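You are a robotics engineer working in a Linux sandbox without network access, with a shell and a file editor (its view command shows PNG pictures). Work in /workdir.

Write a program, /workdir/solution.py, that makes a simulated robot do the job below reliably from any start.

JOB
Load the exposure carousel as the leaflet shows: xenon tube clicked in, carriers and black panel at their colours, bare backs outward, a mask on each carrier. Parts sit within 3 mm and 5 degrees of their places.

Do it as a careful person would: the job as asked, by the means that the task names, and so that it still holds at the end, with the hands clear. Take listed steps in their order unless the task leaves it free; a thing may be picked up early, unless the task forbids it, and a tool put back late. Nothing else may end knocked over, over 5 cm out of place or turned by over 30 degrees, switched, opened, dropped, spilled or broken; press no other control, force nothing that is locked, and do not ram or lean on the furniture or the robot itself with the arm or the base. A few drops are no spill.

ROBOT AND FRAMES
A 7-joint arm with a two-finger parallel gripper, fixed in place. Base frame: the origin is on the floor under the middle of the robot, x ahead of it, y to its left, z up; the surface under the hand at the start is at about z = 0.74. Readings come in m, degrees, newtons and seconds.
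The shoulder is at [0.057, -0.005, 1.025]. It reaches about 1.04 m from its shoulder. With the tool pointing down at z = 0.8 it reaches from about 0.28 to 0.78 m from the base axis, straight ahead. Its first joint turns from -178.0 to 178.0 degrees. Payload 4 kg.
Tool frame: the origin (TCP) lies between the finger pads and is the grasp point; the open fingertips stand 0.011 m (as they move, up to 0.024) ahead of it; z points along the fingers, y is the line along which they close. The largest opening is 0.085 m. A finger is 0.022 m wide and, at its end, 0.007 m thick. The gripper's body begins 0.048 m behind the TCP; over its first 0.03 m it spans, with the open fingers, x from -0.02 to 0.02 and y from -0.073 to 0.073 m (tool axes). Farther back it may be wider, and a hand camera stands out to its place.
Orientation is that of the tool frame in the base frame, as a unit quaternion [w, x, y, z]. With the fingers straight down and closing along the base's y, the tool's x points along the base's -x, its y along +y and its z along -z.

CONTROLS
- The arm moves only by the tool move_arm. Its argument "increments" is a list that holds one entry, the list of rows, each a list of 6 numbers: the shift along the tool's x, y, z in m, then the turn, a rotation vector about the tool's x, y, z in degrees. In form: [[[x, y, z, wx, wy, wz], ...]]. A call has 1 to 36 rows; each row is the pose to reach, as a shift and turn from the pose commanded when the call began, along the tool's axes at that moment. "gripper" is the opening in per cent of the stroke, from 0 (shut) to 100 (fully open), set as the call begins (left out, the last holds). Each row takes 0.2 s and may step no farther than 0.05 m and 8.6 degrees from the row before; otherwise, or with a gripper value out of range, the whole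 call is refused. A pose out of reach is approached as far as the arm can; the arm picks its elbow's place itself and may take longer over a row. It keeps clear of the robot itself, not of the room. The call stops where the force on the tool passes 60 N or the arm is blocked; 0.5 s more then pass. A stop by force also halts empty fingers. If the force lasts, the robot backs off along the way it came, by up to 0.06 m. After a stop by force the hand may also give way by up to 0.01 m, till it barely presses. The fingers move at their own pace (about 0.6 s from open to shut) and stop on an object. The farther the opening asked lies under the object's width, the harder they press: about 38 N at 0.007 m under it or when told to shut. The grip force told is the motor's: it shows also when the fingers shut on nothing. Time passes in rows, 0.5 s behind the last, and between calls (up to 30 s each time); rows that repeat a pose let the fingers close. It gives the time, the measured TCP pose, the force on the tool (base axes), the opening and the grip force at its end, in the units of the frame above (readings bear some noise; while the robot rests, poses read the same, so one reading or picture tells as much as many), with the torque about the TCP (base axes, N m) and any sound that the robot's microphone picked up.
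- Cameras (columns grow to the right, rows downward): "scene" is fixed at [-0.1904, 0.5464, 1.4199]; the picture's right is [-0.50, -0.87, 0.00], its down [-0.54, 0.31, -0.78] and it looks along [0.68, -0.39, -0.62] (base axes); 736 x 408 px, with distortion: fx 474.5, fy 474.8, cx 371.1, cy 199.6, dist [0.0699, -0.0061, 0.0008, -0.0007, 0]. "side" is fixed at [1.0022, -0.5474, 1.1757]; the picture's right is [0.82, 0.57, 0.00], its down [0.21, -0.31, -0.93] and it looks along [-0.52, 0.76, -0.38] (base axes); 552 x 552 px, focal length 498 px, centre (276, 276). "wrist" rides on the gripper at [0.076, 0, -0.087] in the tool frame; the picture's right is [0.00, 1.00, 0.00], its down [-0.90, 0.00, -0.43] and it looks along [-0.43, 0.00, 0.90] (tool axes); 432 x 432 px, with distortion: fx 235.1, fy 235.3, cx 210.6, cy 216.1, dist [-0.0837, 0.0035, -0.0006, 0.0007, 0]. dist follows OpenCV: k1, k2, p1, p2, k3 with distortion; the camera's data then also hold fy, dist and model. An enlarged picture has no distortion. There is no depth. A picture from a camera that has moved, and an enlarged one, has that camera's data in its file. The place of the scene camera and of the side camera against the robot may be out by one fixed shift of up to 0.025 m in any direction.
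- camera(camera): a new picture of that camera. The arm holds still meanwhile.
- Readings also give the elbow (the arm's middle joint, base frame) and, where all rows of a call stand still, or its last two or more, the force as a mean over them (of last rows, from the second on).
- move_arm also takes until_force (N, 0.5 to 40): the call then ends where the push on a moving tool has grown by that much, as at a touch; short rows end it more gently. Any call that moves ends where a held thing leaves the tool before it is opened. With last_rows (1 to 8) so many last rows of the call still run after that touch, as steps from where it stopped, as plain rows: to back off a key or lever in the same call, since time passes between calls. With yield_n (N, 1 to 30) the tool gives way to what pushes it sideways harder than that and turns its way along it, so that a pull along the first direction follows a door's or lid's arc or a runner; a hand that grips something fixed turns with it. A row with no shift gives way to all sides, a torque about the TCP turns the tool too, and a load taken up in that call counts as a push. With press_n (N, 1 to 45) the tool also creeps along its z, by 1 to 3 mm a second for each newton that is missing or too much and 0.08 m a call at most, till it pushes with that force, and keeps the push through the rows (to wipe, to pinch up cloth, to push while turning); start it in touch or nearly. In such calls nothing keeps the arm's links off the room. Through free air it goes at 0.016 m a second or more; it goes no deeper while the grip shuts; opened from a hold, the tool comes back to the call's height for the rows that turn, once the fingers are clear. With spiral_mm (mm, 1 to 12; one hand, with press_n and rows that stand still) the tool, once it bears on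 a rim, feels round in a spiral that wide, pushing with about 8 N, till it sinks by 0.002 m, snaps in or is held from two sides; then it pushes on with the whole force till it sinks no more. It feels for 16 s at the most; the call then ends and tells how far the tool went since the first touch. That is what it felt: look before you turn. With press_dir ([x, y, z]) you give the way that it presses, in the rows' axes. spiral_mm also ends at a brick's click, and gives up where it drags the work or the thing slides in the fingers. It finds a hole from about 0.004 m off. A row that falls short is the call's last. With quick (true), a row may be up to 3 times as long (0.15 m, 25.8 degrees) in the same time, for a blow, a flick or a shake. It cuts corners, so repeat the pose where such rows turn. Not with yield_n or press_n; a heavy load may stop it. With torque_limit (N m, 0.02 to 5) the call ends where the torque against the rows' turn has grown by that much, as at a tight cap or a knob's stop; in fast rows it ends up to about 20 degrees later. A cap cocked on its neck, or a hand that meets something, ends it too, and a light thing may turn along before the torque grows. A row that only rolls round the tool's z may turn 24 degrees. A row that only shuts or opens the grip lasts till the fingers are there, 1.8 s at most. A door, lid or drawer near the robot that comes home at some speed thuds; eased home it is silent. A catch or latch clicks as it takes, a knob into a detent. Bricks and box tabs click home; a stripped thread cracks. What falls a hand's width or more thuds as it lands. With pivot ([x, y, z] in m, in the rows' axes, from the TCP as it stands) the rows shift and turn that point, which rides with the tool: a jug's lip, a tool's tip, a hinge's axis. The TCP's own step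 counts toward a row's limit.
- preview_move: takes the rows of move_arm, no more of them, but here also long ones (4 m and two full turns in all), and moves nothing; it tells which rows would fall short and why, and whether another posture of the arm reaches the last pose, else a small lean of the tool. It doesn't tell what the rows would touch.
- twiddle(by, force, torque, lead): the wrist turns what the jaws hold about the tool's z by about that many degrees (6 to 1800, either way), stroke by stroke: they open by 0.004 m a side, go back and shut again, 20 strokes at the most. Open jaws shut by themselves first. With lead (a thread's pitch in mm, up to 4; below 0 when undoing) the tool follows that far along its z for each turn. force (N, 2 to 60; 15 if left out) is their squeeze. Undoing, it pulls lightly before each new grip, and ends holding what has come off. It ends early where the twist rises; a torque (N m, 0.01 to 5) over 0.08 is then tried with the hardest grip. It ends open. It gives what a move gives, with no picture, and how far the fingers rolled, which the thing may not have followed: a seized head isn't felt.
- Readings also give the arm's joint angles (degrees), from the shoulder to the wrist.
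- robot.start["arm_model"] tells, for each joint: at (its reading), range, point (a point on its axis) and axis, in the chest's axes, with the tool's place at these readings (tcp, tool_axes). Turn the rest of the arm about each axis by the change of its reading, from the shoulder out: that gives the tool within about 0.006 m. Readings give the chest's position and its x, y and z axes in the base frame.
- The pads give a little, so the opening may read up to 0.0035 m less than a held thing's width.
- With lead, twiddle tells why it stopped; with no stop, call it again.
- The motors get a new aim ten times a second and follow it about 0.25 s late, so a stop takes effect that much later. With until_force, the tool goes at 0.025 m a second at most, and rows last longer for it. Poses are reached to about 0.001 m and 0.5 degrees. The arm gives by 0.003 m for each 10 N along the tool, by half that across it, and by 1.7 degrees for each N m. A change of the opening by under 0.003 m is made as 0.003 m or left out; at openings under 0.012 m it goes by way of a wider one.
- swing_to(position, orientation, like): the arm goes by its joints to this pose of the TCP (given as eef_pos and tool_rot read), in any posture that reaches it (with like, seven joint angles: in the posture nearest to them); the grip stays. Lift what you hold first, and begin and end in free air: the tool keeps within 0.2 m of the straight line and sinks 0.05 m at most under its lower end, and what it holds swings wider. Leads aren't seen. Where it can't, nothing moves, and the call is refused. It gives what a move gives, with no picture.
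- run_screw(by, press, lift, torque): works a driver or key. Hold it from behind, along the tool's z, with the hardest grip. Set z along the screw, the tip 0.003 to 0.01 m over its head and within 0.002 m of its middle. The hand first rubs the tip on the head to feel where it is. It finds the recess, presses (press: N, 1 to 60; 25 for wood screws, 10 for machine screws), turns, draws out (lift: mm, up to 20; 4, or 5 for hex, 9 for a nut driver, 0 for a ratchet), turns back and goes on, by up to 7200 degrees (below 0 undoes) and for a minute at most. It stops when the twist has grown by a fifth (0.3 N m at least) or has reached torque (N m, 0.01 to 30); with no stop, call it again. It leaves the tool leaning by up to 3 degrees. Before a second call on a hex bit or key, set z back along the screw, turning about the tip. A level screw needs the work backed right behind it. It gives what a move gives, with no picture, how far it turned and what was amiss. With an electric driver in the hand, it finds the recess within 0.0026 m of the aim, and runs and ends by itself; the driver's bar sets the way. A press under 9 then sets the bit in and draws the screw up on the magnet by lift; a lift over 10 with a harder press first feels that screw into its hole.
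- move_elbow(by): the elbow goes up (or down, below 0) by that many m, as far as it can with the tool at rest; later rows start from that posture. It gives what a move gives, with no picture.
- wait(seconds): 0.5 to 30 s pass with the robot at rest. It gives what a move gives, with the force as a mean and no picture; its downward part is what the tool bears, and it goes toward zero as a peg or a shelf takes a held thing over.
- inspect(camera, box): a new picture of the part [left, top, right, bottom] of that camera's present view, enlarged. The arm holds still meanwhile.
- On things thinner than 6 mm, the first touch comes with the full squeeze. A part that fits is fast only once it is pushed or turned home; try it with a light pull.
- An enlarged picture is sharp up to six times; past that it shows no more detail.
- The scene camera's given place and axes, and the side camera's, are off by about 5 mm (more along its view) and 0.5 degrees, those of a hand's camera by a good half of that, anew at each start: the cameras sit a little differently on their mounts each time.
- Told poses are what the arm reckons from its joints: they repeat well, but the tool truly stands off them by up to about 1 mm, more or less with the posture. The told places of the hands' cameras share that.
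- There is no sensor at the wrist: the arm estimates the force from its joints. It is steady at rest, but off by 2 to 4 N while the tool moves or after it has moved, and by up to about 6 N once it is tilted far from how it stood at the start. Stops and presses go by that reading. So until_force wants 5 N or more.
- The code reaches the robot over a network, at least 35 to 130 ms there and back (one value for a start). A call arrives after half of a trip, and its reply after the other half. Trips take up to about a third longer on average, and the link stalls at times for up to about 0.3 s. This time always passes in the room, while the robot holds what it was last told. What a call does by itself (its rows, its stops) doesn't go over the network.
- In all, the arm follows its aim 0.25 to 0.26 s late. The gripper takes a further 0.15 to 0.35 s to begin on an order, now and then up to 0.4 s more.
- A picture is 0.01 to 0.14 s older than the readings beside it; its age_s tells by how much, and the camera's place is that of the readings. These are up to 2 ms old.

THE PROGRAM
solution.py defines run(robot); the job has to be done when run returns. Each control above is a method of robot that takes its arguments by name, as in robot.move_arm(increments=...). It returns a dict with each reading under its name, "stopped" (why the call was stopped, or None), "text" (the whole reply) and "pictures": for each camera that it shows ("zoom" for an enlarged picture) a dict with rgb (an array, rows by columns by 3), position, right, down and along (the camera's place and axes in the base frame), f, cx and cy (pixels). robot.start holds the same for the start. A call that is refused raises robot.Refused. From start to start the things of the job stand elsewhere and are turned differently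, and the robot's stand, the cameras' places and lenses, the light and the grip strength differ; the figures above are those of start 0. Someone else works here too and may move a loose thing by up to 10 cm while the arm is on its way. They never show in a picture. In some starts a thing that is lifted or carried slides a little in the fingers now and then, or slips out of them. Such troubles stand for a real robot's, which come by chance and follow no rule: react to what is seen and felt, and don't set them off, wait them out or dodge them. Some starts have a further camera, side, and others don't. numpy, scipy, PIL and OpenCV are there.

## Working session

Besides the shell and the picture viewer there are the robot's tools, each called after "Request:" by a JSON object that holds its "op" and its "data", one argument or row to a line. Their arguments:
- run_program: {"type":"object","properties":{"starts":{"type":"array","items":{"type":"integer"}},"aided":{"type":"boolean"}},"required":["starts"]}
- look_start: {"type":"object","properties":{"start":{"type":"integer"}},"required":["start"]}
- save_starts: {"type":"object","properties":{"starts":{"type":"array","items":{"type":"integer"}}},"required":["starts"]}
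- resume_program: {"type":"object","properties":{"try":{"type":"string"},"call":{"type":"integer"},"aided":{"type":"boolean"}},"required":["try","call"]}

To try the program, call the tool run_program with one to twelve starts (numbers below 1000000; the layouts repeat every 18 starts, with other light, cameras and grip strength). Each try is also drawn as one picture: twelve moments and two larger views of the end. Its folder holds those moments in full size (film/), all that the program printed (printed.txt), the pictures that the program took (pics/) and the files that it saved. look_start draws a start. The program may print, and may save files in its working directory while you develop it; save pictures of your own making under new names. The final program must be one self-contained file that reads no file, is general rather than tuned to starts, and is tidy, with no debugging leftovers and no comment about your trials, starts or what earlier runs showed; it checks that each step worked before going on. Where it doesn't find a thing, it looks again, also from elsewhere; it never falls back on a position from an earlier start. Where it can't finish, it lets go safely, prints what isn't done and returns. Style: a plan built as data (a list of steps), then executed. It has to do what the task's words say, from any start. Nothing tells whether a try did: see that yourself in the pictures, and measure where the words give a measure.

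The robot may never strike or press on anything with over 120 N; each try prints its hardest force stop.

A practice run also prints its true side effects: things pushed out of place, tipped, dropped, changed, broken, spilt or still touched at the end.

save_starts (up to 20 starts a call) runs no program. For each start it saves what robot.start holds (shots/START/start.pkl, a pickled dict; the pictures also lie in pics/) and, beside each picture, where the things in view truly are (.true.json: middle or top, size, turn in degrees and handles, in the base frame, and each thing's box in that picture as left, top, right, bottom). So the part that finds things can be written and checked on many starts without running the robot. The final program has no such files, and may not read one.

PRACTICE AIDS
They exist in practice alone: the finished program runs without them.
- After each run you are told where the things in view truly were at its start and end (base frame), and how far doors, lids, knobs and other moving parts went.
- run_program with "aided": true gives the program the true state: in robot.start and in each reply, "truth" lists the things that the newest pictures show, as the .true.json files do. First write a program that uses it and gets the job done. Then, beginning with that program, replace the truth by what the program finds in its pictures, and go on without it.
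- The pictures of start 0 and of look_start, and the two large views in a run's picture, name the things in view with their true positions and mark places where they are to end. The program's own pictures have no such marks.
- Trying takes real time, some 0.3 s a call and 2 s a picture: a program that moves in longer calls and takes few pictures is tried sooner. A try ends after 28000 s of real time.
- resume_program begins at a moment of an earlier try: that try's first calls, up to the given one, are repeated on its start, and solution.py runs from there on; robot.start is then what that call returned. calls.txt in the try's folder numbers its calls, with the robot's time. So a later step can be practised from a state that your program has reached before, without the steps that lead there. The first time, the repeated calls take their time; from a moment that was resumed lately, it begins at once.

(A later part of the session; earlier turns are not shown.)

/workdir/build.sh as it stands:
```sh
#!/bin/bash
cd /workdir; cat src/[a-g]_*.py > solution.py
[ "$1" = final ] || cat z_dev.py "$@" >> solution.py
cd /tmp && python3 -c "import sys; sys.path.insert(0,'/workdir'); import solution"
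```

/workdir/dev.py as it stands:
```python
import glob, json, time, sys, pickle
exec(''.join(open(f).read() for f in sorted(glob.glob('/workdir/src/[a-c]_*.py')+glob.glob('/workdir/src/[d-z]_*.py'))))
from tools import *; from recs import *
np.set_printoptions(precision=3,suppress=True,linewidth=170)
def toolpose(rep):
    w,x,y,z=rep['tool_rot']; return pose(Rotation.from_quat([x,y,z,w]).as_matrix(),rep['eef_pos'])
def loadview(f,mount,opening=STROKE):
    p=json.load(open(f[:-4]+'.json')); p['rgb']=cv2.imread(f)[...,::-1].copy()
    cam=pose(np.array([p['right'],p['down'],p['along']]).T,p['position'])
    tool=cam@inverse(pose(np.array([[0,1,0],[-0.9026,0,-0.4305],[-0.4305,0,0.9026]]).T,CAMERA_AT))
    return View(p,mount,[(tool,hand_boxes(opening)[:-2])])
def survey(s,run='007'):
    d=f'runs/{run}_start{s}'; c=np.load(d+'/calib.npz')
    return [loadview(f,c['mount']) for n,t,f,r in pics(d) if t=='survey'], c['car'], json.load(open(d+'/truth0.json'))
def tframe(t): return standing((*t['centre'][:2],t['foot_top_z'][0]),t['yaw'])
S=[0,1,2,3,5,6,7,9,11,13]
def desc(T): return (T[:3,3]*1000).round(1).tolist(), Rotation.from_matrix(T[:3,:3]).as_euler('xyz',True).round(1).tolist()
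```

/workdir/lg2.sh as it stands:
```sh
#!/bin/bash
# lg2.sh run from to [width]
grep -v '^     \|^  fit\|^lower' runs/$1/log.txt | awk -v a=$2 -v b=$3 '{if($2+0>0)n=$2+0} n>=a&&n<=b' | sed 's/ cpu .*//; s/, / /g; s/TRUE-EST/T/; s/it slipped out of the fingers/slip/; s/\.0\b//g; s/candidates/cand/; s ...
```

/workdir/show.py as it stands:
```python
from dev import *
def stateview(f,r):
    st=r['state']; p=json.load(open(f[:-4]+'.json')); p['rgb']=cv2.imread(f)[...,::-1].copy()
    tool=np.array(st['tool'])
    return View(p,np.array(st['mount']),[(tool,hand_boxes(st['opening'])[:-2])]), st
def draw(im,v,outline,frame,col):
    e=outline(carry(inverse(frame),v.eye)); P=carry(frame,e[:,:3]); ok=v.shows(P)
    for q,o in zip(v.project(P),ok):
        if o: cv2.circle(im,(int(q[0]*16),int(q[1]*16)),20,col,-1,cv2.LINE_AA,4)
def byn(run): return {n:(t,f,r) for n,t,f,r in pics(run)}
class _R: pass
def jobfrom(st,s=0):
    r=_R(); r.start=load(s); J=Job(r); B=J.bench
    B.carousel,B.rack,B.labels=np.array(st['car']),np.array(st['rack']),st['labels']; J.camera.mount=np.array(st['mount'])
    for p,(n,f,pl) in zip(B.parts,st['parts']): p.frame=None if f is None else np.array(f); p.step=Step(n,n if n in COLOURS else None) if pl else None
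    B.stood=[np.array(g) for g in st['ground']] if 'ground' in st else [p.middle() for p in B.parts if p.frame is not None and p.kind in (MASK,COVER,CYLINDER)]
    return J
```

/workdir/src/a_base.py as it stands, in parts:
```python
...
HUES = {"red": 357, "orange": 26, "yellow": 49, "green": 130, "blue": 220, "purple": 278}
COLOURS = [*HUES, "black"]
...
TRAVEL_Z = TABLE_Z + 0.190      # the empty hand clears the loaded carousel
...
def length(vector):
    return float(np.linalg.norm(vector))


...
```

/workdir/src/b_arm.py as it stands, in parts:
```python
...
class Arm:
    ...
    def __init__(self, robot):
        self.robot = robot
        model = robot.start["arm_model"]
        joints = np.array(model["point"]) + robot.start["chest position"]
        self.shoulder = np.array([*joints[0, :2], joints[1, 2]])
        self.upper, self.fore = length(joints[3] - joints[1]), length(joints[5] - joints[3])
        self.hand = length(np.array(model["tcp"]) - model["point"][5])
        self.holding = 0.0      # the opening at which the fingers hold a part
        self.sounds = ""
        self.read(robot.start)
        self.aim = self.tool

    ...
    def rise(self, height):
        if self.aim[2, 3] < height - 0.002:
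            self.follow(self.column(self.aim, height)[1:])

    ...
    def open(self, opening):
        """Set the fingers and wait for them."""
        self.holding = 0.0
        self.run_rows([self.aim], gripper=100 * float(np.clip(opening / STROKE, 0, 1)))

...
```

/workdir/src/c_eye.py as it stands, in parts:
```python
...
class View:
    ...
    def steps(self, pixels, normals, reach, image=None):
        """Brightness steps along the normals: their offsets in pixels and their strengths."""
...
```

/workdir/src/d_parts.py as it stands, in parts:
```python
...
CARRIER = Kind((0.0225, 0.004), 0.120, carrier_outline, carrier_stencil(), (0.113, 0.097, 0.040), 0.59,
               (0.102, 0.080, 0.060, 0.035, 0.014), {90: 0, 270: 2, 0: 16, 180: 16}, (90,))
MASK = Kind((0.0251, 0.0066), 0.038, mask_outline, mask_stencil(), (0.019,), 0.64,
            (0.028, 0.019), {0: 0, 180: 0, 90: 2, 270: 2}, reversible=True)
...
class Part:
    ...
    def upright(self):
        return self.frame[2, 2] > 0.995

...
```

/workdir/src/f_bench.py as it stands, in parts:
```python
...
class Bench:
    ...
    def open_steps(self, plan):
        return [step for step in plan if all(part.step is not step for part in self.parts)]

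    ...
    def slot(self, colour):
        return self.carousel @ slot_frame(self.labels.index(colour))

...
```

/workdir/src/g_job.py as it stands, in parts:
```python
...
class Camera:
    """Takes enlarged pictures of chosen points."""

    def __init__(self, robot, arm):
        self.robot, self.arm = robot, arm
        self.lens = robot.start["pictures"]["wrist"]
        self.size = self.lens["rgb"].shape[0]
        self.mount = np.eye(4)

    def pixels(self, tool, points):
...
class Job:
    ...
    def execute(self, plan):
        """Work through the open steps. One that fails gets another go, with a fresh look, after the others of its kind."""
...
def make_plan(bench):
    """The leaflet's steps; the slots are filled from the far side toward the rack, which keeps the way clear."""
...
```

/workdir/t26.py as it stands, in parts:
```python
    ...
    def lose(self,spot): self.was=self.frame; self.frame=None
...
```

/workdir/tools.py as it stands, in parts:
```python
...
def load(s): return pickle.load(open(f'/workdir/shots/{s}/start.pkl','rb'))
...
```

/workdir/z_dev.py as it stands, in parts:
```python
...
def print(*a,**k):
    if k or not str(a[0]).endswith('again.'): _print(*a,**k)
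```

```bash
cd /workdir && head -c 900 x_data.py; echo; tail -3 runs/013_start5/calls.txt | cut -c1-200; sed -n '533,537p' runs/013_start5/calls.txt | cut -c1-150; grep -n "FORCED\|^!!" runs/013_start5/log.txt | sed -n '9,13p'; cat o2.txt
```

```text
def _run(robot):
    J=Job(robot); J.find_carousel(); J.take_stock(KINDS); B=J.bench
    rng=np.random.default_rng(int(abs(B.carousel[0,3])*1e6))
    for step in make_plan(B):
        try:
            m=B.next_move(step); p=m.grip.part; p.frame=p.frame@m.grip.flip
            J.arm.open(STROKE); J.examine(m.grip); J.pick(m.grip)
            DROP['at']=rng.uniform(0.06,0.33)
            J.bring(p,shift(z=m.place.mouth+0.025)@m.place.frame@inverse(J.held))
            DROP['at']=None; J.arm.open(m.grip.opening); raise Slipped('x')
        except Slipped:
            DROP['at']=None; spot=J.arm.tool[:3,3].copy(); J.held=None; p.frame=None; p.placed=True
            J.arm.open(STROKE); TAG.append('fallen:%s:%.4f:%.4f:%.4f'%(step.part,*spot)); J.camera.look_round(spot,0.14); TAG.pop()
        except Trouble as e:
            log('skip',step,e); J.arm.rise(TRAVEL_Z)
    TAG.append('last'); az
1298 1947.6 s move_arm
1299 1948.3 s move_arm
1300 1948.4 s inspect
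533 694.5 s move_arm
534 695.8 s move_arm
535 697.0 s move_arm
536 698.1 s move_arm
537 698.2 s inspect
498:FORCED DROP [533.9, 359.4, 904.9]
501:!! 425 purple>purple/put it slipped out of the fingers
628:FORCED DROP [258.5, 529.4, 903.6]
631:!! 534 black>black/put it slipped out of the fingers
663:!! 567 black>black/pick something is in the way of the fingers
013_start0 69 tube 97 0.70 d2; 013_start0 140 cylinder 90 0.32 d258; 013_start0 230 cover 0 0.90 d1; 013_start0 528 purple 90 0.90 d1; 013_start0 673 orange 90 0.90 d0; 013_start0 920 mask 0 0.83 d1; 013_start10 98 cylinder 95 0.70 d1; 013_start10 166 cover 0 0.90 d1; 
```

```bash
cd /workdir && cat > mkres.py <<'E'
# mkres.py run:call ... -> x_res.py (dev harness that restores the believed state at a resumed call)
from show import *
D={}
for a in sys.argv[1:]:
    run,n=a.split(':'); n=int(n); s=int(run.split('start')[1]); rec=[json.loads(l) for l in open('runs/%s/rec.jsonl'%run)]
    st=[r for r in rec if r['name']=='inspect' and r['n']>=n][0]['state']; S0=load(s); w=S0['pictures']['wrist']
    e=rec[n-1]; assert e['n']==n
    D[str(np.round(e['rep']['eef_pos'],3).tolist())]=dict(st=st,model=json.loads(json.dumps(S0['arm_model'],default=lambda o:np.asarray(o).tolist())),lens={k:np.asarray(w[k]).tolist() for k in('f','cx','cy','dist')},size=w['rgb'].shape[0])
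open('x_res.py','w').write('RES='+repr(D)+'''
def _run(robot):
    R=min(RES.items(),key=lambda kv:length(np.array(json.loads(kv[0]))-robot.start['eef_pos']))[1]; st=R['st']
    robot.start=dict(robot.start,arm_model=R['model'],pictures={'wrist':dict(R['lens'],rgb=np.zeros((R['size'],1)))})
    J=Job(robot); B=J.bench
    B.carousel,B.rack,B.labels,J.camera.mount=np.array(st['car']),np.array(st['rack']),st['labels'],np.array(st['mount'])
    B.stood=[np.array(g) for g in st['ground']]; plan=make_plan(B); steps={(s.part,s.slot):s for s in plan}
    for p,(n,f,pl) in zip(B.parts,st['parts']):
        p.frame=None if f is None else np.array(f)
        if f is None: p.lose(J.arm.tool[:3,3])
        elif pl: p.step=steps[n,n if p.kind is CARRIER else None] if p.kind is not MASK else steps['mask',min(HUES,key=lambda h:length(B.slot(h)[:3,3]-p.frame[:3,3]))]
    lost={p.name for p in B.parts if p.frame is None or not p.upright()}
    todo=[s for s in plan if s.part in lost and B.open_steps([s])]
    try: J.execute(todo[:1] if 'mask' in lost else todo); J.execute([s for s in plan if s.part in COLOURS and s.part not in lost and s.slot in ST.get('cleared',())]); print('done',lost)
    except Trouble as e: print('FAILED',e)
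    J.arm.rise(TRAVEL_Z+0.08)
''')
E
python3 mkres.py 013_start5:535 013_start14:1072 013_start8:342 013_start12:825; ./lg2.sh 013_start14 262 322 150 | grep -v cand; sed -n '1070,1074p' runs/013_start14/calls.txt; grep -c REFUSED runs/013_start14/log.txt; ./build.sh x_res.py
```

```text
examine 263 -> T [-1.8 0.2 0] yaw 23/22.9 tilt 90/90
!! 267 green>green/pick something is in the way of the fingers
search 284 -> green ([403 593.8 744] [90 -0 22.7]) T [-1.2 -1.4 -0] yaw 23/22.7 tilt 90/90
mv 284 -> green cost 68+86 spot 0.08 side -90 tilt 60 slant 30/30 open 0.052 rel 0 ('STAGE' ([350 407.6 744] [90 0 30])) from [403 593.8 744]
examine 290 -> T [-1.8 -0.2 0.2] yaw 23/23.3 tilt 90/90
!! 294 green>green/pick something is in the way of the fingers
search 311 -> green ([402.7 593.8 744] [90 -0 23.2]) T [-1.3 -1.6 -0] yaw 23/23.2 tilt 90/90
mv 311 -> green cost 67.5+86 spot 0.08 side -90 tilt 60 slant 30/30 open 0.052 rel 0 ('STAGE' ([350 407.6 744] [90 0 30])) from [402.7 593.8 744]
examine 317 -> T [-0.8 0.4 -0.1] yaw 23/22.7 tilt 90/90
!! 321 green>green/pick something is in the way of the fingers
1070 1423.1 s move_arm
1071 1424.5 s move_arm
1072 1425.3 s move_arm
1073 1427.5 s move_arm
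1074 1427.6 s inspect
0
```

Request:
{"op": "resume_program", "data": {
  "try": "013_start5",
  "call": 535,
  "aided": true
}}

```text
start 5: the program crashed; ended at 1794 s after 539 calls; force stops 0; side effects: carrier black is still touched; picture: runs/014_start5/film.png
truly, at the start (base frame, m): red specimen carrier middle [0.354, 0.492, 0.81], turned -53.0 degrees; cover mask middle [0.5, 0.101, 0.759], turned -58.0 degrees; yellow specimen carrier middle [0.251, 0.496, 0.81], turned -53.0 degrees; cover mask middle [0.622, -0.065, 0.759], turned -99.0 degrees; green specimen carrier middle [0.274, 0.597, 0.81], turned -53.0 degrees; cover mask middle [0.72, 0.032, 0.759], turned -111.0 degrees; blue specimen carrier middle [0.291, 0.443, 0.81], turned -53.0 degrees; cover mask middle [0.591, 0.078, 0.759], turned -24.0 degrees; purple specimen carrier middle [0.394, 0.44, 0.81], turned -53.0 degrees; cover mask middle [0.766, 0.139, 0.759], turned 106.0 degrees; orange specimen carrier middle [0.314, 0.544, 0.81], turned -53.0 degrees; cover mask middle [0.686, -0.1, 0.759], turned -37.0 degrees; black panel middle [0.211, 0.548, 0.81], turned -53.0 degrees; filter cylinder middle [0.518, 0.418, 0.802], turned -167.0 degrees; filter cover middle [0.691, 0.185, 0.75], turned -3.0 degrees; xenon tube middle [0.331, 0.391, 0.806], turned -53.0 degrees
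truly, at the end (base frame, m): red specimen carrier middle [0.494, 0.211, 0.81], turned 135.0 degrees; cover mask middle [0.5, 0.101, 0.759], turned -58.0 degrees; yellow specimen carrier middle [0.556, 0.189, 0.81], turned -173.0 degrees; cover mask middle [0.622, -0.065, 0.759], turned -99.0 degrees; green specimen carrier middle [0.613, 0.225, 0.81], turned -122.0 degrees; cover mask middle [0.72, 0.032, 0.759], turned -111.0 degrees; blue specimen carrier middle [0.62, 0.29, 0.81], turned -71.0 degrees; cover mask middle [0.591, 0.078, 0.759], turned -24.0 degrees; purple specimen carrier middle [0.574, 0.336, 0.81], turned -19.0 degrees; cover mask middle [0.766, 0.139, 0.759], turned 106.0 degrees; orange specimen carrier middle [0.302, 0.544, 0.81], turned -44.0 degrees; cover mask middle [0.686, -0.1, 0.759], turned -37.0 degrees; black panel middle [0.324, 0.472, 0.754], turned 46.0 degrees; filter cylinder middle [0.549, 0.265, 0.812], turned 46.0 degrees; filter cover middle [0.548, 0.265, 0.877], turned -142.0 degrees; xenon tube middle [0.548, 0.265, 0.806], turned 152.0 degrees
Traceback (most recent call last):
  File "solution.py", line 2225, in run
    try: _run(ST['rec'])
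         ~~~~^^^^^^^^^^^
  File "solution.py", line 2244, in _run
    try: J.execute(todo[:1] if 'mask' in lost else todo); J.execute([s for s in plan if s.part in COLOURS and s.part not in lost and s.slot in ST.get('cleared',())]); print('done',lost)
         ~~~~~~~~~^^^^^^^^^^^^^^^^^^^^^^^^^^^^^^^^^^^^^^
  File "solution.py", line 2115, in execute
    self.perform(step)
    ~~~~~~~~~~~~^^^^^^
  File "solution.py", line 2196, in g
    r=f(self,*a,**k)
  File "solution.py", line 2104, in perform
    self.make(self.bench.next_move(step), step)
    ~~~~~~~~~^^^^^^^^^^^^^^^^^^^^^^^^^^^^^^^^^^
  File "solution.py", line 2074, in make
    self.drag(move) if dragged else self.transfer(move, step)
    ~~~~~~~~~^^^^^^
  File "solution.py", line 2196, in g
    r=f(self,*a,**k)
  File "solution.py", line 1885, in drag
    arm.line(shift(*drag.way) @ arm.aim, 0.006, press_n=10, press_dir=(-arm.aim[2, :3]).tolist())
    ~~~~~~~~^^^^^^^^^^^^^^^^^^^^^^^^^^^^^^^^^^^^^^^^^^^^^^^^^^^^^^^^^^^^^^^^^^^^^^^^^^^^^^^^^^^^^
  File "solution.py", line 333, in line
    return self.follow([goal], step, **options)
           ~~~~~~~~~~~^^^^^^^^^^^^^^^^^^^^^^^^^
  File "solution.py", line 329, in follow
    return all(self.run_rows(poses[i:i + 20], **options) for i in range(0, len(poses), 20))
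  File "solution.py", line 329, in <genexpr>
    return all(self.run_rows(poses[i:i + 20], **options) for i in range(0, len(poses), 20))
               ~~~~~~~~~~~~~^^^^^^^^^^^^^^^^^^^^^^^^^^^^
  File "solution.py", line 321, in run_rows
    reply = self.robot.move_arm(increments=[rows], **options)
  File "solution.py", line 2178, in call
    log('    ',s.n,name[:5],len(kw.get('increments',[[]])[0]),{k:round(v,1) for k,v in kw.items() if k not in('increments','position','orientation','like')} or '',rep.get('time'),rep.get('eef_pos'),rep.get('wrist_force'),rep.get('grip_width'),rep.get('gripper_force'),[round(j) for j in rep.get('joint angles',[])],odd or '')
                                                                 ~~~~~^^^^^
TypeError: type list doesn't define __round__ method
```

```bash
cd /workdir && ls && wc -l src/*.py && cat build.sh && cat z_dev.py 2>/dev/null || cat src/z_dev.py
```

```text
build.sh
dev.py
ed.py
falls.py
falls_a.pkl
falls_b.pkl
falls_c.pkl
he22.npy
he4.npy
he40.npy
lg.sh
lg2.sh
lib0.py
log.txt
m1.png
m1.py
m2.png
m2.py
m3.py
mkres.py
o1.txt
o2.txt
old
pics
recs.py
runs
rw.sh
shots
show.py
solution.py
sp.py
src
start0
t1.py
t10.py
t11.py
t12.py
t13.py
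t14.py
t15.py
t16.py
t17.py
t18.py
t19.py
t2.py
t20.py
t21.py
t22.py
t23.py
t24.py
t25.py
t26.py
t27.py
t28.py
t29.py
t3.py
t30.py
t31.py
t32.py
t33.py
t34.py
t4.py
t5.py
t6.py
t7.py
t8.py
t9.py
tools.py
vis0.py
x_data.py
x_drops.py
x_hook.py
x_res.py
z_dev.py
   252 src/a_base.py
   216 src/b_arm.py
   272 src/c_eye.py
   188 src/d_parts.py
   248 src/e_find.py
   460 src/f_bench.py
   518 src/g_job.py
  2154 total
#!/bin/bash
cd /workdir; cat src/[a-g]_*.py > solution.py
[ "$1" = final ] || cat z_dev.py "$@" >> solution.py
cd /tmp && python3 -c "import sys; sys.path.insert(0,'/workdir'); import solution"


import json, time, functools, traceback
LOG=open('log.txt','w')
def desc(T): return None if T is None else ((T[:3,3]*1000).round(1).tolist(), Rotation.from_matrix(T[:3,:3]).as_euler('xyz',True).round(1).tolist())
def log(*a):
    print(*[np.round(x,4).tolist() if isinstance(x,np.ndarray) else (round(float(x),4) if isinstance(x,float) else x) for x in a],file=LOG,flush=True)
TAG=[]; ST={}; CAP=[1300]
class Rec:
    def __init__(s,r): s.r=r; s.start=r.start; s.Refused=r.Refused; s.n=0; s.truth=r.start.get('truth'); s.f=open('rec.jsonl','w'); json.dump(s.truth,open('truth0.json','w'))
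    def __getattr__(s,name):
        def call(**kw):
            t=time.time(); s.n+=1
            if s.n>CAP[0]: raise SystemError('call cap')
            try: rep=getattr(s.r,name)(**kw)
            except s.Refused as e: log('REFUSED',s.n,name,str(e)[:400]); s.n-=1; raise
            if rep.get('truth'): s.truth=rep['truth']
            extra={k:v for k,v in rep.items() if k not in('text','truth','pictures','chest position','chest axes','elbow')}
            J=ST.get('job'); state=None
            if name=='inspect' and J: state=dict(tool=J.arm.tool,opening=J.arm.opening,held=J.held,mount=J.camera.mount,car=J.bench.carousel,rack=J.bench.rack,labels=J.bench.labels,ground=J.bench.stood,parts=[(p.name,p.frame,p.step is not None) for p in J.bench.parts])
            s.f.write(json.dumps(dict(n=s.n,name=name,tag='/'.join(TAG),kw=kw if name!='move_arm' else None,rep=extra,state=state,truth=rep.get('truth') if name=='inspect' else None),default=lambda o:np.asarray(o).tolist())+'\n'); s.f.flush()
            if name!='inspect':
                odd={k:(v[:60] if isinstance(v,str) else v) for k,v in extra.items() if k not in('time','eef_pos','tool_rot','wrist_force','moment','grip_width','gripper_force','joint angles','mean force',"joints allow a turn about the tool's z of") and v is not None and not k.startswith('stopped in')}
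                log('    ',s.n,name[:5],len(kw.get('increments',[[]])[0]),{k:round(v,1) for k,v in kw.items() if k not in('increments','position','orientation','like')} or '',rep.get('time'),rep.get('eef_pos'),rep.get('wrist_force'),rep.get('grip_width'),rep.get('gripper_force'),[round(j) for j in rep.get('joint angles',[])],odd or '')
            return rep
        return call
def truth_of(part):
    T=ST['rec'].truth
    if not T or part.frame is None: return ''
    key={'mask':'cover mask','cover':'filter cover','cylinder':'filter cyl','tube':'xenon'}.get(part.name,part.name)
    T=[t for t in T if t['name'].startswith(key)]
    if not T: return 'unseen'
    t=min(T,key=lambda t:length(np.array(t['centre'])-part.middle()))
    return 'TRUE-EST %s yaw %s/%.1f tilt %s'%(((np.array(t['centre'])-part.middle())*1000).round(1).tolist(),t['yaw'],bearing(part.frame[:3,0]),'%s/%.0f'%(t['tilt'],angle_between(part.frame[:3,2],UP)))
def trace(cls,name,before=None,after=None):
    f=getattr(cls,name)
    @functools.wraps(f)
    def g(self,*a,**k):
        TAG.append(name if name!='perform' else str(a[0]).replace(' to the ','>').replace(' slot','')); t=time.process_time()
        try:
            if before: log(name,ST['rec'].n,*before(self,*a,**k))
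            r=f(self,*a,**k)
            if after: log(name,ST['rec'].n,'->',*after(self,r,*a,**k),'cpu %.1f'%(time.process_time()-t))
            return r
        except Trouble as e:
            if not getattr(e,'told',0): log('!!',ST['rec'].n,'/'.join(TAG),e); e.told=1
            raise
        finally: TAG.pop()
    setattr(cls,name,g)
trace(Job,'perform',before=lambda J,s:['=====',s])
trace(Job,'measure_carousel',after=lambda J,r,c:[r,desc(J.bench.carousel),desc(J.camera.mount)])
trace(Job,'take_stock',after=lambda J,r,*a,**k:[[(p.name,None) for p in J.bench.loose() if p.frame is None],[(p.name,desc(p.frame)) for p in J.bench.loose() if p.frame is not None and not p.upright()]])
trace(Bench,'next_move',after=lambda B,m,s:['DRAG',m.part.name,round(m.cost,1),desc(m.tool),m.way] if isinstance(m,Drag) else [m.grip.part.name,'cost %.1f+%.1f'%(m.grip.cost,m.cost-m.grip.cost),'spot',round(m.grip.pads[2,3],3),'side',round(bearing(m.grip.pads[:3,0])),'tilt %.0f'%slant(m.grip.hold),'slant %.0f/%.0f'%(slant(m.grip.part.frame@m.grip.flip@m.grip.hold),slant(m.place.frame@m.grip.hold)),'open',m.grip.opening,'rel',m.release,'final' if m.place.final else ('STAGE',desc(m.place.frame)),'from',desc(m.grip.part.frame)[0]])
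trace(Job,'examine',after=lambda J,r,g:[truth_of(g.part)])
trace(Job,'search',after=lambda J,r,p,s:[p.name,desc(p.frame),truth_of(p)])
trace(Job,'candidates',after=lambda J,r,p,v,s:[len(v),[(round(float(a),2),[int(x) for x in 1000*carry(f,p.kind.height/2*UP)],int(angle_between(f[:3,2],UP))) for a,f in r[:3]]])
trace(Job,'review'); trace(Job,'drag'); trace(Job,'look_over',after=lambda J,r,s:[desc(J.bench.rack),[(p.name,truth_of(p)) for p in J.bench.parts if p.kind is CARRIER and p.frame is not None and not p.upright() and p.frame[2,2]>.98]])
for n in ('pick','put','take_aim','put_back','click_in','measure_hold'): trace(Job,n)
trace(Job,'enter',after=lambda J,r,*a:[r])
trace(Job,'lower',after=lambda J,r,*a:[r])
trace(Job,'sits_right',after=lambda J,r,p,s:[r,truth_of(p)])
_fit=fit_edges
def fit_edges(views,outline,frame,*a,**k):
    f,s=_fit(views,outline,frame,*a,**k); log('  fit',ST['rec'].n,TAG[-1],round(s,2),*desc(inverse(frame)@f)); return f,s
_init=Job.__init__
def _i(self,robot): _init(self,robot); ST['job']=self
Job.__init__=_i
_run=run
def run(robot):
    ST['rec']=Rec(robot)
    try: _run(ST['rec'])
    except SystemError: log('CAP'); _print('call cap')
    except Exception: log('CRASH',traceback.format_exc()); raise
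_print=print
def print(*a,**k):
    if k or not str(a[0]).endswith('again.'): _print(*a,**k)
```

```bash
cd /workdir && cat src/a_base.py src/b_arm.py
```

```text
"""Load the exposure carousel: xenon tube, filter cylinder, cover, carriers, black panel, masks.

Lengths are in metres and angles in degrees. Poses are 4 x 4 matrices. A part's frame lies in the
middle of its foot, z up and x along its width; a carrier's bare back faces its +y.
"""
from contextlib import contextmanager, suppress
from dataclasses import dataclass, replace
from functools import cached_property
from itertools import combinations, islice, product

import cv2
import numpy as np
from scipy.ndimage import map_coordinates, maximum_filter
from scipy.optimize import least_squares, linear_sum_assignment
from scipy.sparse.csgraph import dijkstra
from scipy.spatial import Delaunay, cKDTree
from scipy.spatial.transform import Rotation

TABLE_Z = 0.74
PLATE, PLATE_RADIUS = 0.010, 0.113
SLOT_RADIUS, SLOT_TOP, SLOT_HALF = 0.076, 0.016, (0.0271, 0.0086)
LABEL_OUT, LABEL_IN, LABEL_HALF = 0.105, 0.087, 0.018
SOCKET_RADIUS, SOCKET_TOP = 0.014, 0.014
RING_TOP, COVER_PLUG = 0.008, 0.008
RACK_PLACES = [(0.066 * (i - 1.5), y) for y, count in ((-0.04, 3), (0.04, 4)) for i in range(count)]
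RACK_TUBE, RACK_HALF = (0.099, -0.04), (0.135, 0.060)
HEAD, FABRIC = 0.014, (0.019, 0.020, 0.1015)    # a carrier's coloured head; its fabric's half width, foot and top
LEAN = 6.0                      # how far a carrier can lean in a holder
HUES = {"red": 357, "orange": 26, "yellow": 49, "green": 130, "blue": 220, "purple": 278}
COLOURS = [*HUES, "black"]
STROKE = 0.085
TRAVEL_Z = TABLE_Z + 0.190      # the empty hand clears the loaded carousel
CARRY_Z = TABLE_Z + 0.050       # the foot of a carried part clears the masks and holders on the bench
BERTH = 0.008                   # the room left between a carried part, or the hand, and taller things
UP = np.array([0.0, 0.0, 1.0])


class Trouble(Exception):
    """A step did not go as meant."""


class Astray(Trouble):
    """A part is not where it was taken to be."""


# ---------------------------------------------------------------- geometry

def pose(rotation=np.eye(3), position=(0, 0, 0)):
    result = np.eye(4)
    result[:3, :3], result[:3, 3] = rotation, position
    return result


def shift(x=0.0, y=0.0, z=0.0):
    return pose(position=(x, y, z))


def turn(axis, angle):
    return pose(Rotation.from_euler(axis, angle, degrees=True).as_matrix())


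def standing(position, yaw=0.0):
    return shift(*position) @ turn("z", yaw)


def twist(values):
    """The pose of a small shift and rotation vector (radians)."""
    return pose(Rotation.from_rotvec(values[3:]).as_matrix(), values[:3])


def inverse(frame):
    return pose(frame[:3, :3].T, -frame[:3, :3].T @ frame[:3, 3])


def carry(frame, points):
    return np.asarray(points, float) @ frame[:3, :3].T + frame[:3, 3]


def length(vector):
    return float(np.linalg.norm(vector))


def unit(vectors):
    return vectors / (np.linalg.norm(vectors, axis=-1, keepdims=True) + 1e-12)


def wrap(angle):
    return (angle + 180.0) % 360.0 - 180.0


def bearing(vector):
    return float(np.degrees(np.arctan2(vector[1], vector[0])))


def heading(angle):
    return np.array([np.cos(np.radians(angle)), np.sin(np.radians(angle)), 0.0])


def on_plane(points):
    """The points' places on the bench as complex numbers."""
    return np.asarray(points)[..., 0] + 1j * np.asarray(points)[..., 1]


def angle_between(a, b):
    return float(np.degrees(np.arccos(np.clip(unit(a) @ unit(b), -1, 1))))


def pointing_down(yaw, tilt=0.0):
    """Tool orientation with its camera side toward yaw and the fingers tilted to that side."""
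    return turn("z", yaw) @ turn("x", 180) @ turn("y", tilt)


def slant(tool):
    return angle_between(tool[:3, 2], -UP)


def between(start, goal, step):
    """Poses on the straight way from start (left out) to goal, each within a row of the one before."""
    rotation = Rotation.from_matrix(start[:3, :3].T @ goal[:3, :3]).as_rotvec()
    way = goal[:3, 3] - start[:3, 3]
    count = int(max(1, np.ceil(length(way) / step), np.ceil(np.degrees(length(rotation)) / 8.3)))
    return [pose(start[:3, :3] @ Rotation.from_rotvec(rotation * s).as_matrix(), start[:3, 3] + way * s)
            for s in np.arange(1, count + 1) / count]


def segment(a, b, count, margin=0.1):
    """Edge samples (point, tangent) along a line."""
    a, b = np.array(a, float), np.array(b, float)
    along = np.linspace(margin, 1 - margin, count)[:, None]
    return np.c_[a + along * (b - a), np.tile(unit(b - a), (count, 1))]


def circle(radius, z, count, centre=(0.0, 0.0)):
    a = np.arange(count) * 2 * np.pi / count
    return np.c_[centre[0] + radius * np.cos(a), centre[1] + radius * np.sin(a), np.full(count, z),
                 -np.sin(a), np.cos(a), np.zeros(count)]


def rectangle(half_x, half_y, z, count_x, count_y):
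    corners = [(-half_x, -half_y, z), (half_x, -half_y, z), (half_x, half_y, z), (-half_x, half_y, z)]
    return np.vstack([segment(corners[i], corners[(i + 1) % 4], (count_x, count_y)[i % 2]) for i in range(4)])


def carry_edges(frame, edges):
    return np.c_[carry(frame, edges[:, :3]), edges[:, 3:] @ frame[:3, :3].T]


def box_edges(eye, half_x, half_y, low, high, spacing):
    """The edges of a box that show from eye."""
    bounds = np.array([[-half_x, half_x], [-half_y, half_y], [low, high]])
    facing = np.c_[eye < bounds[:, 0], eye > bounds[:, 1]]
    edges = [np.zeros((0, 6))]
    for axis, first, second in product(range(3), (0, 1), (0, 1)):
        i, j = (axis + 1) % 3, (axis + 2) % 3
        if facing[i, first] or facing[j, second]:
            ends = np.zeros((2, 3))
            ends[:, axis], ends[:, i], ends[:, j] = bounds[axis], bounds[i, first], bounds[j, second]
            edges.append(segment(*ends, max(4, int(np.ptp(bounds[axis]) / spacing)), 0.15))
    return np.vstack(edges)


def flanks(eye, radius, low, high, count):
    """The two outline edges of a cylinder seen from eye."""
    distance = length(eye[:2])
    if distance < 1.05 * radius:
        return np.zeros((0, 6))
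    spread = np.degrees(np.arccos(radius / distance))
    feet = [radius * heading(bearing(eye) + side * spread) for side in (-1, 1)]
    return np.vstack([segment(foot + [0, 0, low], foot + [0, 0, high], count) for foot in feet])


def near_half(edges, eye):
    return edges[np.sum(edges[:, :2] * (eye[:2] - edges[:, :2]), axis=1) > 0]


def lattice(half_x, half_y, spacing):
    """Points that fill a level rectangle."""
    ticks = [np.linspace(-half, half, int(2 * half / spacing) + 2) for half in (half_x, half_y)]
    return np.array(list(product(*ticks, [0.0])))


def box_shell(half_x, half_y, height, spacing=0.005):
    outline = rectangle(half_x, half_y, 0, int(2 * half_x / spacing) + 2, int(2 * half_y / spacing) + 2)[:, :3]
    outline = np.vstack([outline, [(x, y, 0) for x in (-half_x, half_x) for y in (-half_y, half_y)]])
    return np.vstack([outline + [0, 0, z] for z in np.linspace(0, height, int(height / 0.012) + 2)])


def round_shell(radius, height, spacing=0.005):
    outline = circle(radius, 0, max(12, int(2 * np.pi * radius / spacing)))[:, :3]
    return np.vstack([outline + [0, 0, z] for z in np.linspace(0, height, int(height / 0.012) + 2)])


# ---------------------------------------------------------------- the hand's shape

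CAMERA_AT = np.array([0.076, 0.0, -0.087])
CAMERA_AXES = np.array([[0.0, 1.0, 0.0], [-0.9026, 0.0, -0.4305], [-0.4305, 0.0, 0.9026]])


def fingertip(opening):
    """How far the fingertips stand ahead of the TCP."""
    return 0.0245 - 0.0565 * (1 - np.sqrt(1 - ((opening / 2 - 0.0055) / 0.0565) ** 2))


def hand_boxes(opening):
    """Boxes (low and high corner, tool frame) round the hand; the last two lie behind the lens."""
    half, tip = opening / 2, fingertip(opening)
    finger = [((-0.011, half, tip - 0.038), (0.011, half + 0.007, tip)),
              ((-0.011, half, tip - 0.038), (0.011, half + 0.014, tip - 0.006)),
              ((-0.019, half, -0.048), (0.019, min(half + 0.032, 0.073), tip - 0.038)),
              ((-0.020, 0.0, -0.062), (0.020, min(half + 0.046, 0.073), -0.048)),
              ((-0.020, 0.0, -0.100), (0.020, 0.073, -0.062))]
    mirrored = [((low[0], -high[1], low[2]), (high[0], -low[1], high[2])) for low, high in finger]
    return np.array(finger + mirrored + [((-0.060, -0.045, -0.250), (0.040, 0.045, -0.070)),
                                         ((0.040, -0.022, -0.130), (0.105, 0.022, -0.078))])


def hand_points(opening):
    shares = np.array(list(product(np.linspace(0, 1, 5), repeat=3)))
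    return np.vstack([low + shares * (high - low) for low, high in hand_boxes(opening)])


def lowest(tool, opening):
    """The height of the hand's lowest point."""
    boxes = hand_boxes(opening)
    return (carry(tool, boxes.mean(axis=1))[:, 2] - np.diff(boxes, axis=1)[:, 0] / 2 @ np.abs(tool[2, :3])).min()


def overhang(tool, opening):
    """How far a slanted hand hangs below the level of upright fingertips."""
    return max(0.0, tool[2, 3] - fingertip(0) - lowest(tool, opening))


def clearance(tool, opening, points):
    """The least distance from the hand to any of the points."""
    boxes = hand_boxes(opening)
    local = carry(inverse(tool), points)
    local = local[((local > (-0.07, -0.083, -0.26)) & (local < (0.115, 0.083, 0.035))).all(axis=1)]
    outside = np.abs(local[:, None] - boxes.mean(axis=1)) - np.diff(boxes, axis=1)[:, 0] / 2
    gaps = np.linalg.norm(np.maximum(outside, 0), axis=2) + np.minimum(outside.max(axis=2), 0)
    return gaps.min(initial=0.01)


def hidden_by(frame, boxes, eye, points):
    """Which points have one of the boxes (given in frame) between themselves and eye."""
    back = inverse(frame)
    origin = carry(back, eye)
    rays = (carry(back, points) - origin)[:, None] + 1e-12
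    a, b = (boxes[:, 0] - origin) / rays, (boxes[:, 1] - origin) / rays
    enter, leave = np.minimum(a, b).max(axis=2), np.maximum(a, b).min(axis=2)
    return ((enter < leave) & (enter < 1) & (leave > 0)).any(axis=1)


# ---------------------------------------------------------------- moving

class Arm:
    """Moves the tool to poses in the base frame."""

    def __init__(self, robot):
        self.robot = robot
        model = robot.start["arm_model"]
        joints = np.array(model["point"]) + robot.start["chest position"]
        self.shoulder = np.array([*joints[0, :2], joints[1, 2]])
        self.upper, self.fore = length(joints[3] - joints[1]), length(joints[5] - joints[3])
        self.hand = length(np.array(model["tcp"]) - model["point"][5])
        self.holding = 0.0      # the opening at which the fingers hold a part
        self.sounds = ""
        self.read(robot.start)
        self.aim = self.tool

    def read(self, reply):
        w, x, y, z = reply["tool_rot"]
        self.tool = pose(Rotation.from_quat([x, y, z, w]).as_matrix(), reply["eef_pos"])
        self.opening, self.squeeze, self.push = reply["grip_width"], reply["gripper_force"], reply["wrist_force"][2]
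        self.joints, self.elbow = np.array(reply["joint angles"]), np.array(reply["elbow"])
        self.sounds += str(reply.get("heard") or "")
        self.text = reply["text"].lower()
        if self.holding and (abs(self.opening - self.holding) > 0.004 or "left the tool" in self.text):
            self.holding, self.aim = 0.0, self.tool
            raise Trouble("it slipped out of the fingers")

    def wrist(self, tool):
        return tool[:3, 3] - self.hand * tool[:3, 2] - self.shoulder

    def posture(self, tool):
        """Joint angles for a pose with the elbow straight up, and how far the arm is stretched."""
        wrist = self.wrist(tool)
        span, azimuth = length(wrist), bearing(wrist)
        bend = np.arccos(np.clip((span ** 2 - self.upper ** 2 - self.fore ** 2) / (2 * self.upper * self.fore), -1, 1))
        lean = np.arccos(wrist[2] / span) - np.arctan2(self.fore * np.sin(bend), self.upper + self.fore * np.cos(bend))
        forearm = np.sin(lean + bend) * heading(azimuth) + [0, 0, np.cos(lean + bend)]
        side, hinge = heading(azimuth + 90), unit(np.cross(forearm, tool[:3, 2]))
        roll = np.arctan2(-np.cross(side, hinge) @ forearm, side @ hinge)
        spin = np.arctan2(-hinge @ -tool[:3, 0], -hinge @ tool[:3, 1])
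        joints = [azimuth, np.degrees(lean), 0, np.degrees(bend), np.degrees(roll),
                  angle_between(forearm, tool[:3, 2]), np.degrees(spin)]
        return np.array(joints), span

    def spare(self, tool):
        """How much reach is left at a pose; below zero it is out of easy reach."""
        joints, span = self.posture(tool)
        return min(self.upper + self.fore - 0.008 - span, span - 0.26, (114 - joints[5]) * 0.003)

    def strain(self, tool):
        """A cost that grows as a pose nears the limits of the arm, or the line where its wrist flips over."""
        spare, (azimuth, *_, roll, bend, spin) = self.spare(tool), self.posture(tool)[0]
        fold = bend * (heading(roll)[0] + abs(heading(roll)[1]) / 2)
        if spare < -0.002 or fold < 8:
            return np.inf
        return np.maximum(0.0, [100 * (0.03 - spare), (20 - fold) / 3, (abs(spin) - 120) / 15, (abs(azimuth) - 98) / 2]).sum()

    def lifting(self, tool):
        """A cost that grows as the way up from a pose has to bend toward the shoulder."""
        return 400 * max(0.0, -self.spare(shift(z=max(0.0, TRAVEL_Z - tool[2, 3])) @ tool))

    def run_rows(self, poses, **options):
        """One call through the poses. Tells whether it got to the last one."""
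        rows = []
        for goal in poses:
            step = inverse(self.aim) @ goal
            rows.append([*map(float, step[:3, 3]), *map(float, Rotation.from_matrix(step[:3, :3]).as_rotvec(True))])
        reply = self.robot.move_arm(increments=[rows], **options)
        self.read(reply)
        arrived = not reply["stopped"] and "out of reach" not in self.text
        self.aim = poses[-1] if arrived and "press_n" not in options else self.tool
        return arrived

    def follow(self, poses, step=0.048, **options):
        poses = [row for start, goal in zip([self.aim, *poses], poses) for row in between(start, goal, step)]
        return all(self.run_rows(poses[i:i + 20], **options) for i in range(0, len(poses), 20))

    def line(self, goal, step=0.03, **options):
        """Go straight to a pose that is turned only a little from the present one."""
        return self.follow([goal], step, **options)

    def turning(self, goal):
        """The turn to a pose, the way round that the last joint allows: orientations by share, and its size.

        A slanted hand comes upright on its way through a wide turn.
        """
        start = self.aim
        spun = self.posture(start)[0]
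        spun[6] = self.joints[6] + wrap(spun[6] - self.joints[6])
        wanted = self.posture(goal)[0]
        rough = wanted[6] - spun[6] + wrap(wanted[0] - spun[0])
        yaw = rough + wrap(bearing(goal[:3, 1]) - bearing(start[:3, 1]) - rough)
        rest = Rotation.from_matrix(start[:3, :3].T @ (turn("z", -yaw) @ goal)[:3, :3]).as_rotvec()

        def turned(share):
            tool = turn("z", yaw * share) @ start @ twist(np.r_[0, 0, 0, rest * share])
            righting = np.radians(slant(tool)) * min(1.0, abs(yaw) / 60 * min(share, 1 - share))
            return (twist(np.r_[0, 0, 0, unit(np.cross(tool[:3, 2], -UP)) * righting]) @ tool)[:3, :3]

        return turned, abs(yaw) + np.degrees(length(rest))

    def thread(self, corners, goal):
        """Go from corner to corner with the TCP, turning as goal has it, if the reach allows that."""
        turned, angle = self.turning(goal)
        lengths = np.linalg.norm(np.diff(corners, axis=0), axis=1)
        progress = np.cumsum(np.r_[0, lengths]) / lengths.sum()

        def legs(shares):
            counts = np.ceil(np.maximum(lengths / 0.025, np.diff(shares) * angle / 7.5)).astype(int)
            return [[pose(turned(shares[i] + s * (shares[i + 1] - shares[i])), corners[i] + s * (corners[i + 1] - corners[i]))
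                     for s in np.arange(1, count + 1) / count] for i, count in enumerate(counts) if count]

        def reach(choice):
            return min(0.0, *map(self.spare, sum(choice, [])))

        best = max((legs(progress ** power) for power in (1, 2, 5, 0.5, 0.2)), key=reach)
        return reach(best) > -0.006 and all(self.follow([self.raised(tool, 0) for tool in leg]) for leg in best)

    def sweep(self, goal):
        """Cross free air to a pose."""
        start, (turned, angle) = self.aim, self.turning(goal)
        first, last = self.wrist(start), self.wrist(goal)
        way = length(last - first) + self.hand * np.radians(angle) * max(length(start[:2, 2]), length(goal[:2, 2]))
        count = int(max(1, np.ceil(way / 0.04), np.ceil(angle / 8)))
        poses = []
        for s in np.arange(1, count + 1) / count:
            position = self.shoulder + first + (last - first) * s + self.hand * turned(s)[:, 2]
            position[2] = start[2, 3] + (goal[2, 3] - start[2, 3]) * s
            poses.append(pose(turned(s), position))
        for _ in range(20):
            tight = [i for i, p in enumerate(poses[:-1]) if self.spare(p) < min(0, self.spare(start), self.spare(goal))]
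            for i, j in product(tight, range(count - 1)):
                pull = 0.004 / len(tight) * np.sin(np.pi * (j + 1) / count) / np.sin(np.pi * (i + 1) / count)
                poses[j] = shift(*-pull * heading(bearing(self.wrist(poses[j])))) @ poses[j]
        return self.follow(poses)

    def raised(self, tool, height):
        """The pose lifted to a height, and drawn toward the shoulder as far as the reach asks."""
        lifted = shift(z=max(0.0, height - tool[2, 3])) @ tool
        inward = shift(*-0.003 * heading(bearing(self.wrist(lifted))))
        for _ in range(70):
            if self.spare(lifted) >= -0.002 or length(self.wrist(lifted)) < 0.4:
                break
            lifted = inward @ lifted
        return lifted

    def column(self, tool, height):
        """The way up from a pose to a height: straight, as far as the reach allows."""
        step = 0.015 if self.holding else 0.025
        return [self.raised(tool, z) for z in np.linspace(tool[2, 3], height, int(np.ceil((height - tool[2, 3]) / step)) + 1)]

    def rise(self, height):
        if self.aim[2, 3] < height - 0.002:
            self.follow(self.column(self.aim, height)[1:])

    def swing(self, goal):
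        """Go by the joints into the elbow-up posture at a pose."""
        x, y, z, w = Rotation.from_matrix(goal[:3, :3]).as_quat()
        like = np.clip(self.posture(goal)[0], -170, 170)
        try:
            reply = self.robot.swing_to(position=goal[:3, 3].tolist(), orientation=[float(v) for v in (w, x, y, z)],
                                        like=like.tolist())
        except self.robot.Refused:
            return False
        self.read(reply)
        self.aim = self.tool if reply["stopped"] else goal
        return not reply["stopped"]

    def lift_elbow(self):
        """Bring the elbow back over the line from the shoulder to the wrist, if it has drifted aside."""
        if abs((self.elbow - self.shoulder) @ heading(bearing(self.wrist(self.tool)) + 90)) > 0.08:
            try:
                self.read(self.robot.move_elbow(by=0.2))
            except self.robot.Refused:
                pass

    def travel(self, goal, height=TRAVEL_Z):
        """Go to a pose with the TCP at least that high on the way across, and higher if the hand hangs below its fingertips."""
        height += max(overhang(tool, self.opening) for tool in (self.aim, goal))
        self.rise(height)
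        if not self.holding:
            self.lift_elbow()
        way = self.column(goal, max(height, goal[2, 3]))[::-1]
        if self.joints[5] < 0 or not self.sweep(way[0]):
            self.rise(height + 0.07)
            if not (self.swing(self.raised(goal, height + 0.07)) and self.line(way[0])):
                raise Trouble("the arm did not get across")
        self.descend(way[1:])

    def descend(self, poses):
        """Come down through the poses; among the things on the bench, slowly and ready to stop at a touch."""
        if poses and not self.follow(poses, **{"until_force": 15} if poses[-1][2, 3] < TRAVEL_Z - 0.001 else {}):
            raise Trouble("the hand did not get down to its place")

    def settle(self, goal, point=(0, 0, 0), within=0.0004):
        """Nudge the aim until the point that rides with the tool is where the goal has it."""
        for _ in range(4):
            miss = carry(goal, point) - carry(self.tool, point)
            if self.push > 10 or (length(miss[:2]) < within and abs(miss[2]) < 2 * within):
                break
            self.run_rows([shift(*np.clip(0.8 * miss, -0.004, 0.004)) @ self.aim])

    def open(self, opening):
        """Set the fingers and wait for them."""
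        self.holding = 0.0
        self.run_rows([self.aim], gripper=100 * float(np.clip(opening / STROKE, 0, 1)))

    def close_on(self, width):
        """Grip a thing of that width. Tells whether it is there."""
        self.open(width - 0.008)
        self.run_rows([self.aim] * 2)
        if self.squeeze > 8 and abs(self.opening - width) < 0.004:
            self.holding = self.opening
        return self.holding > 0
```

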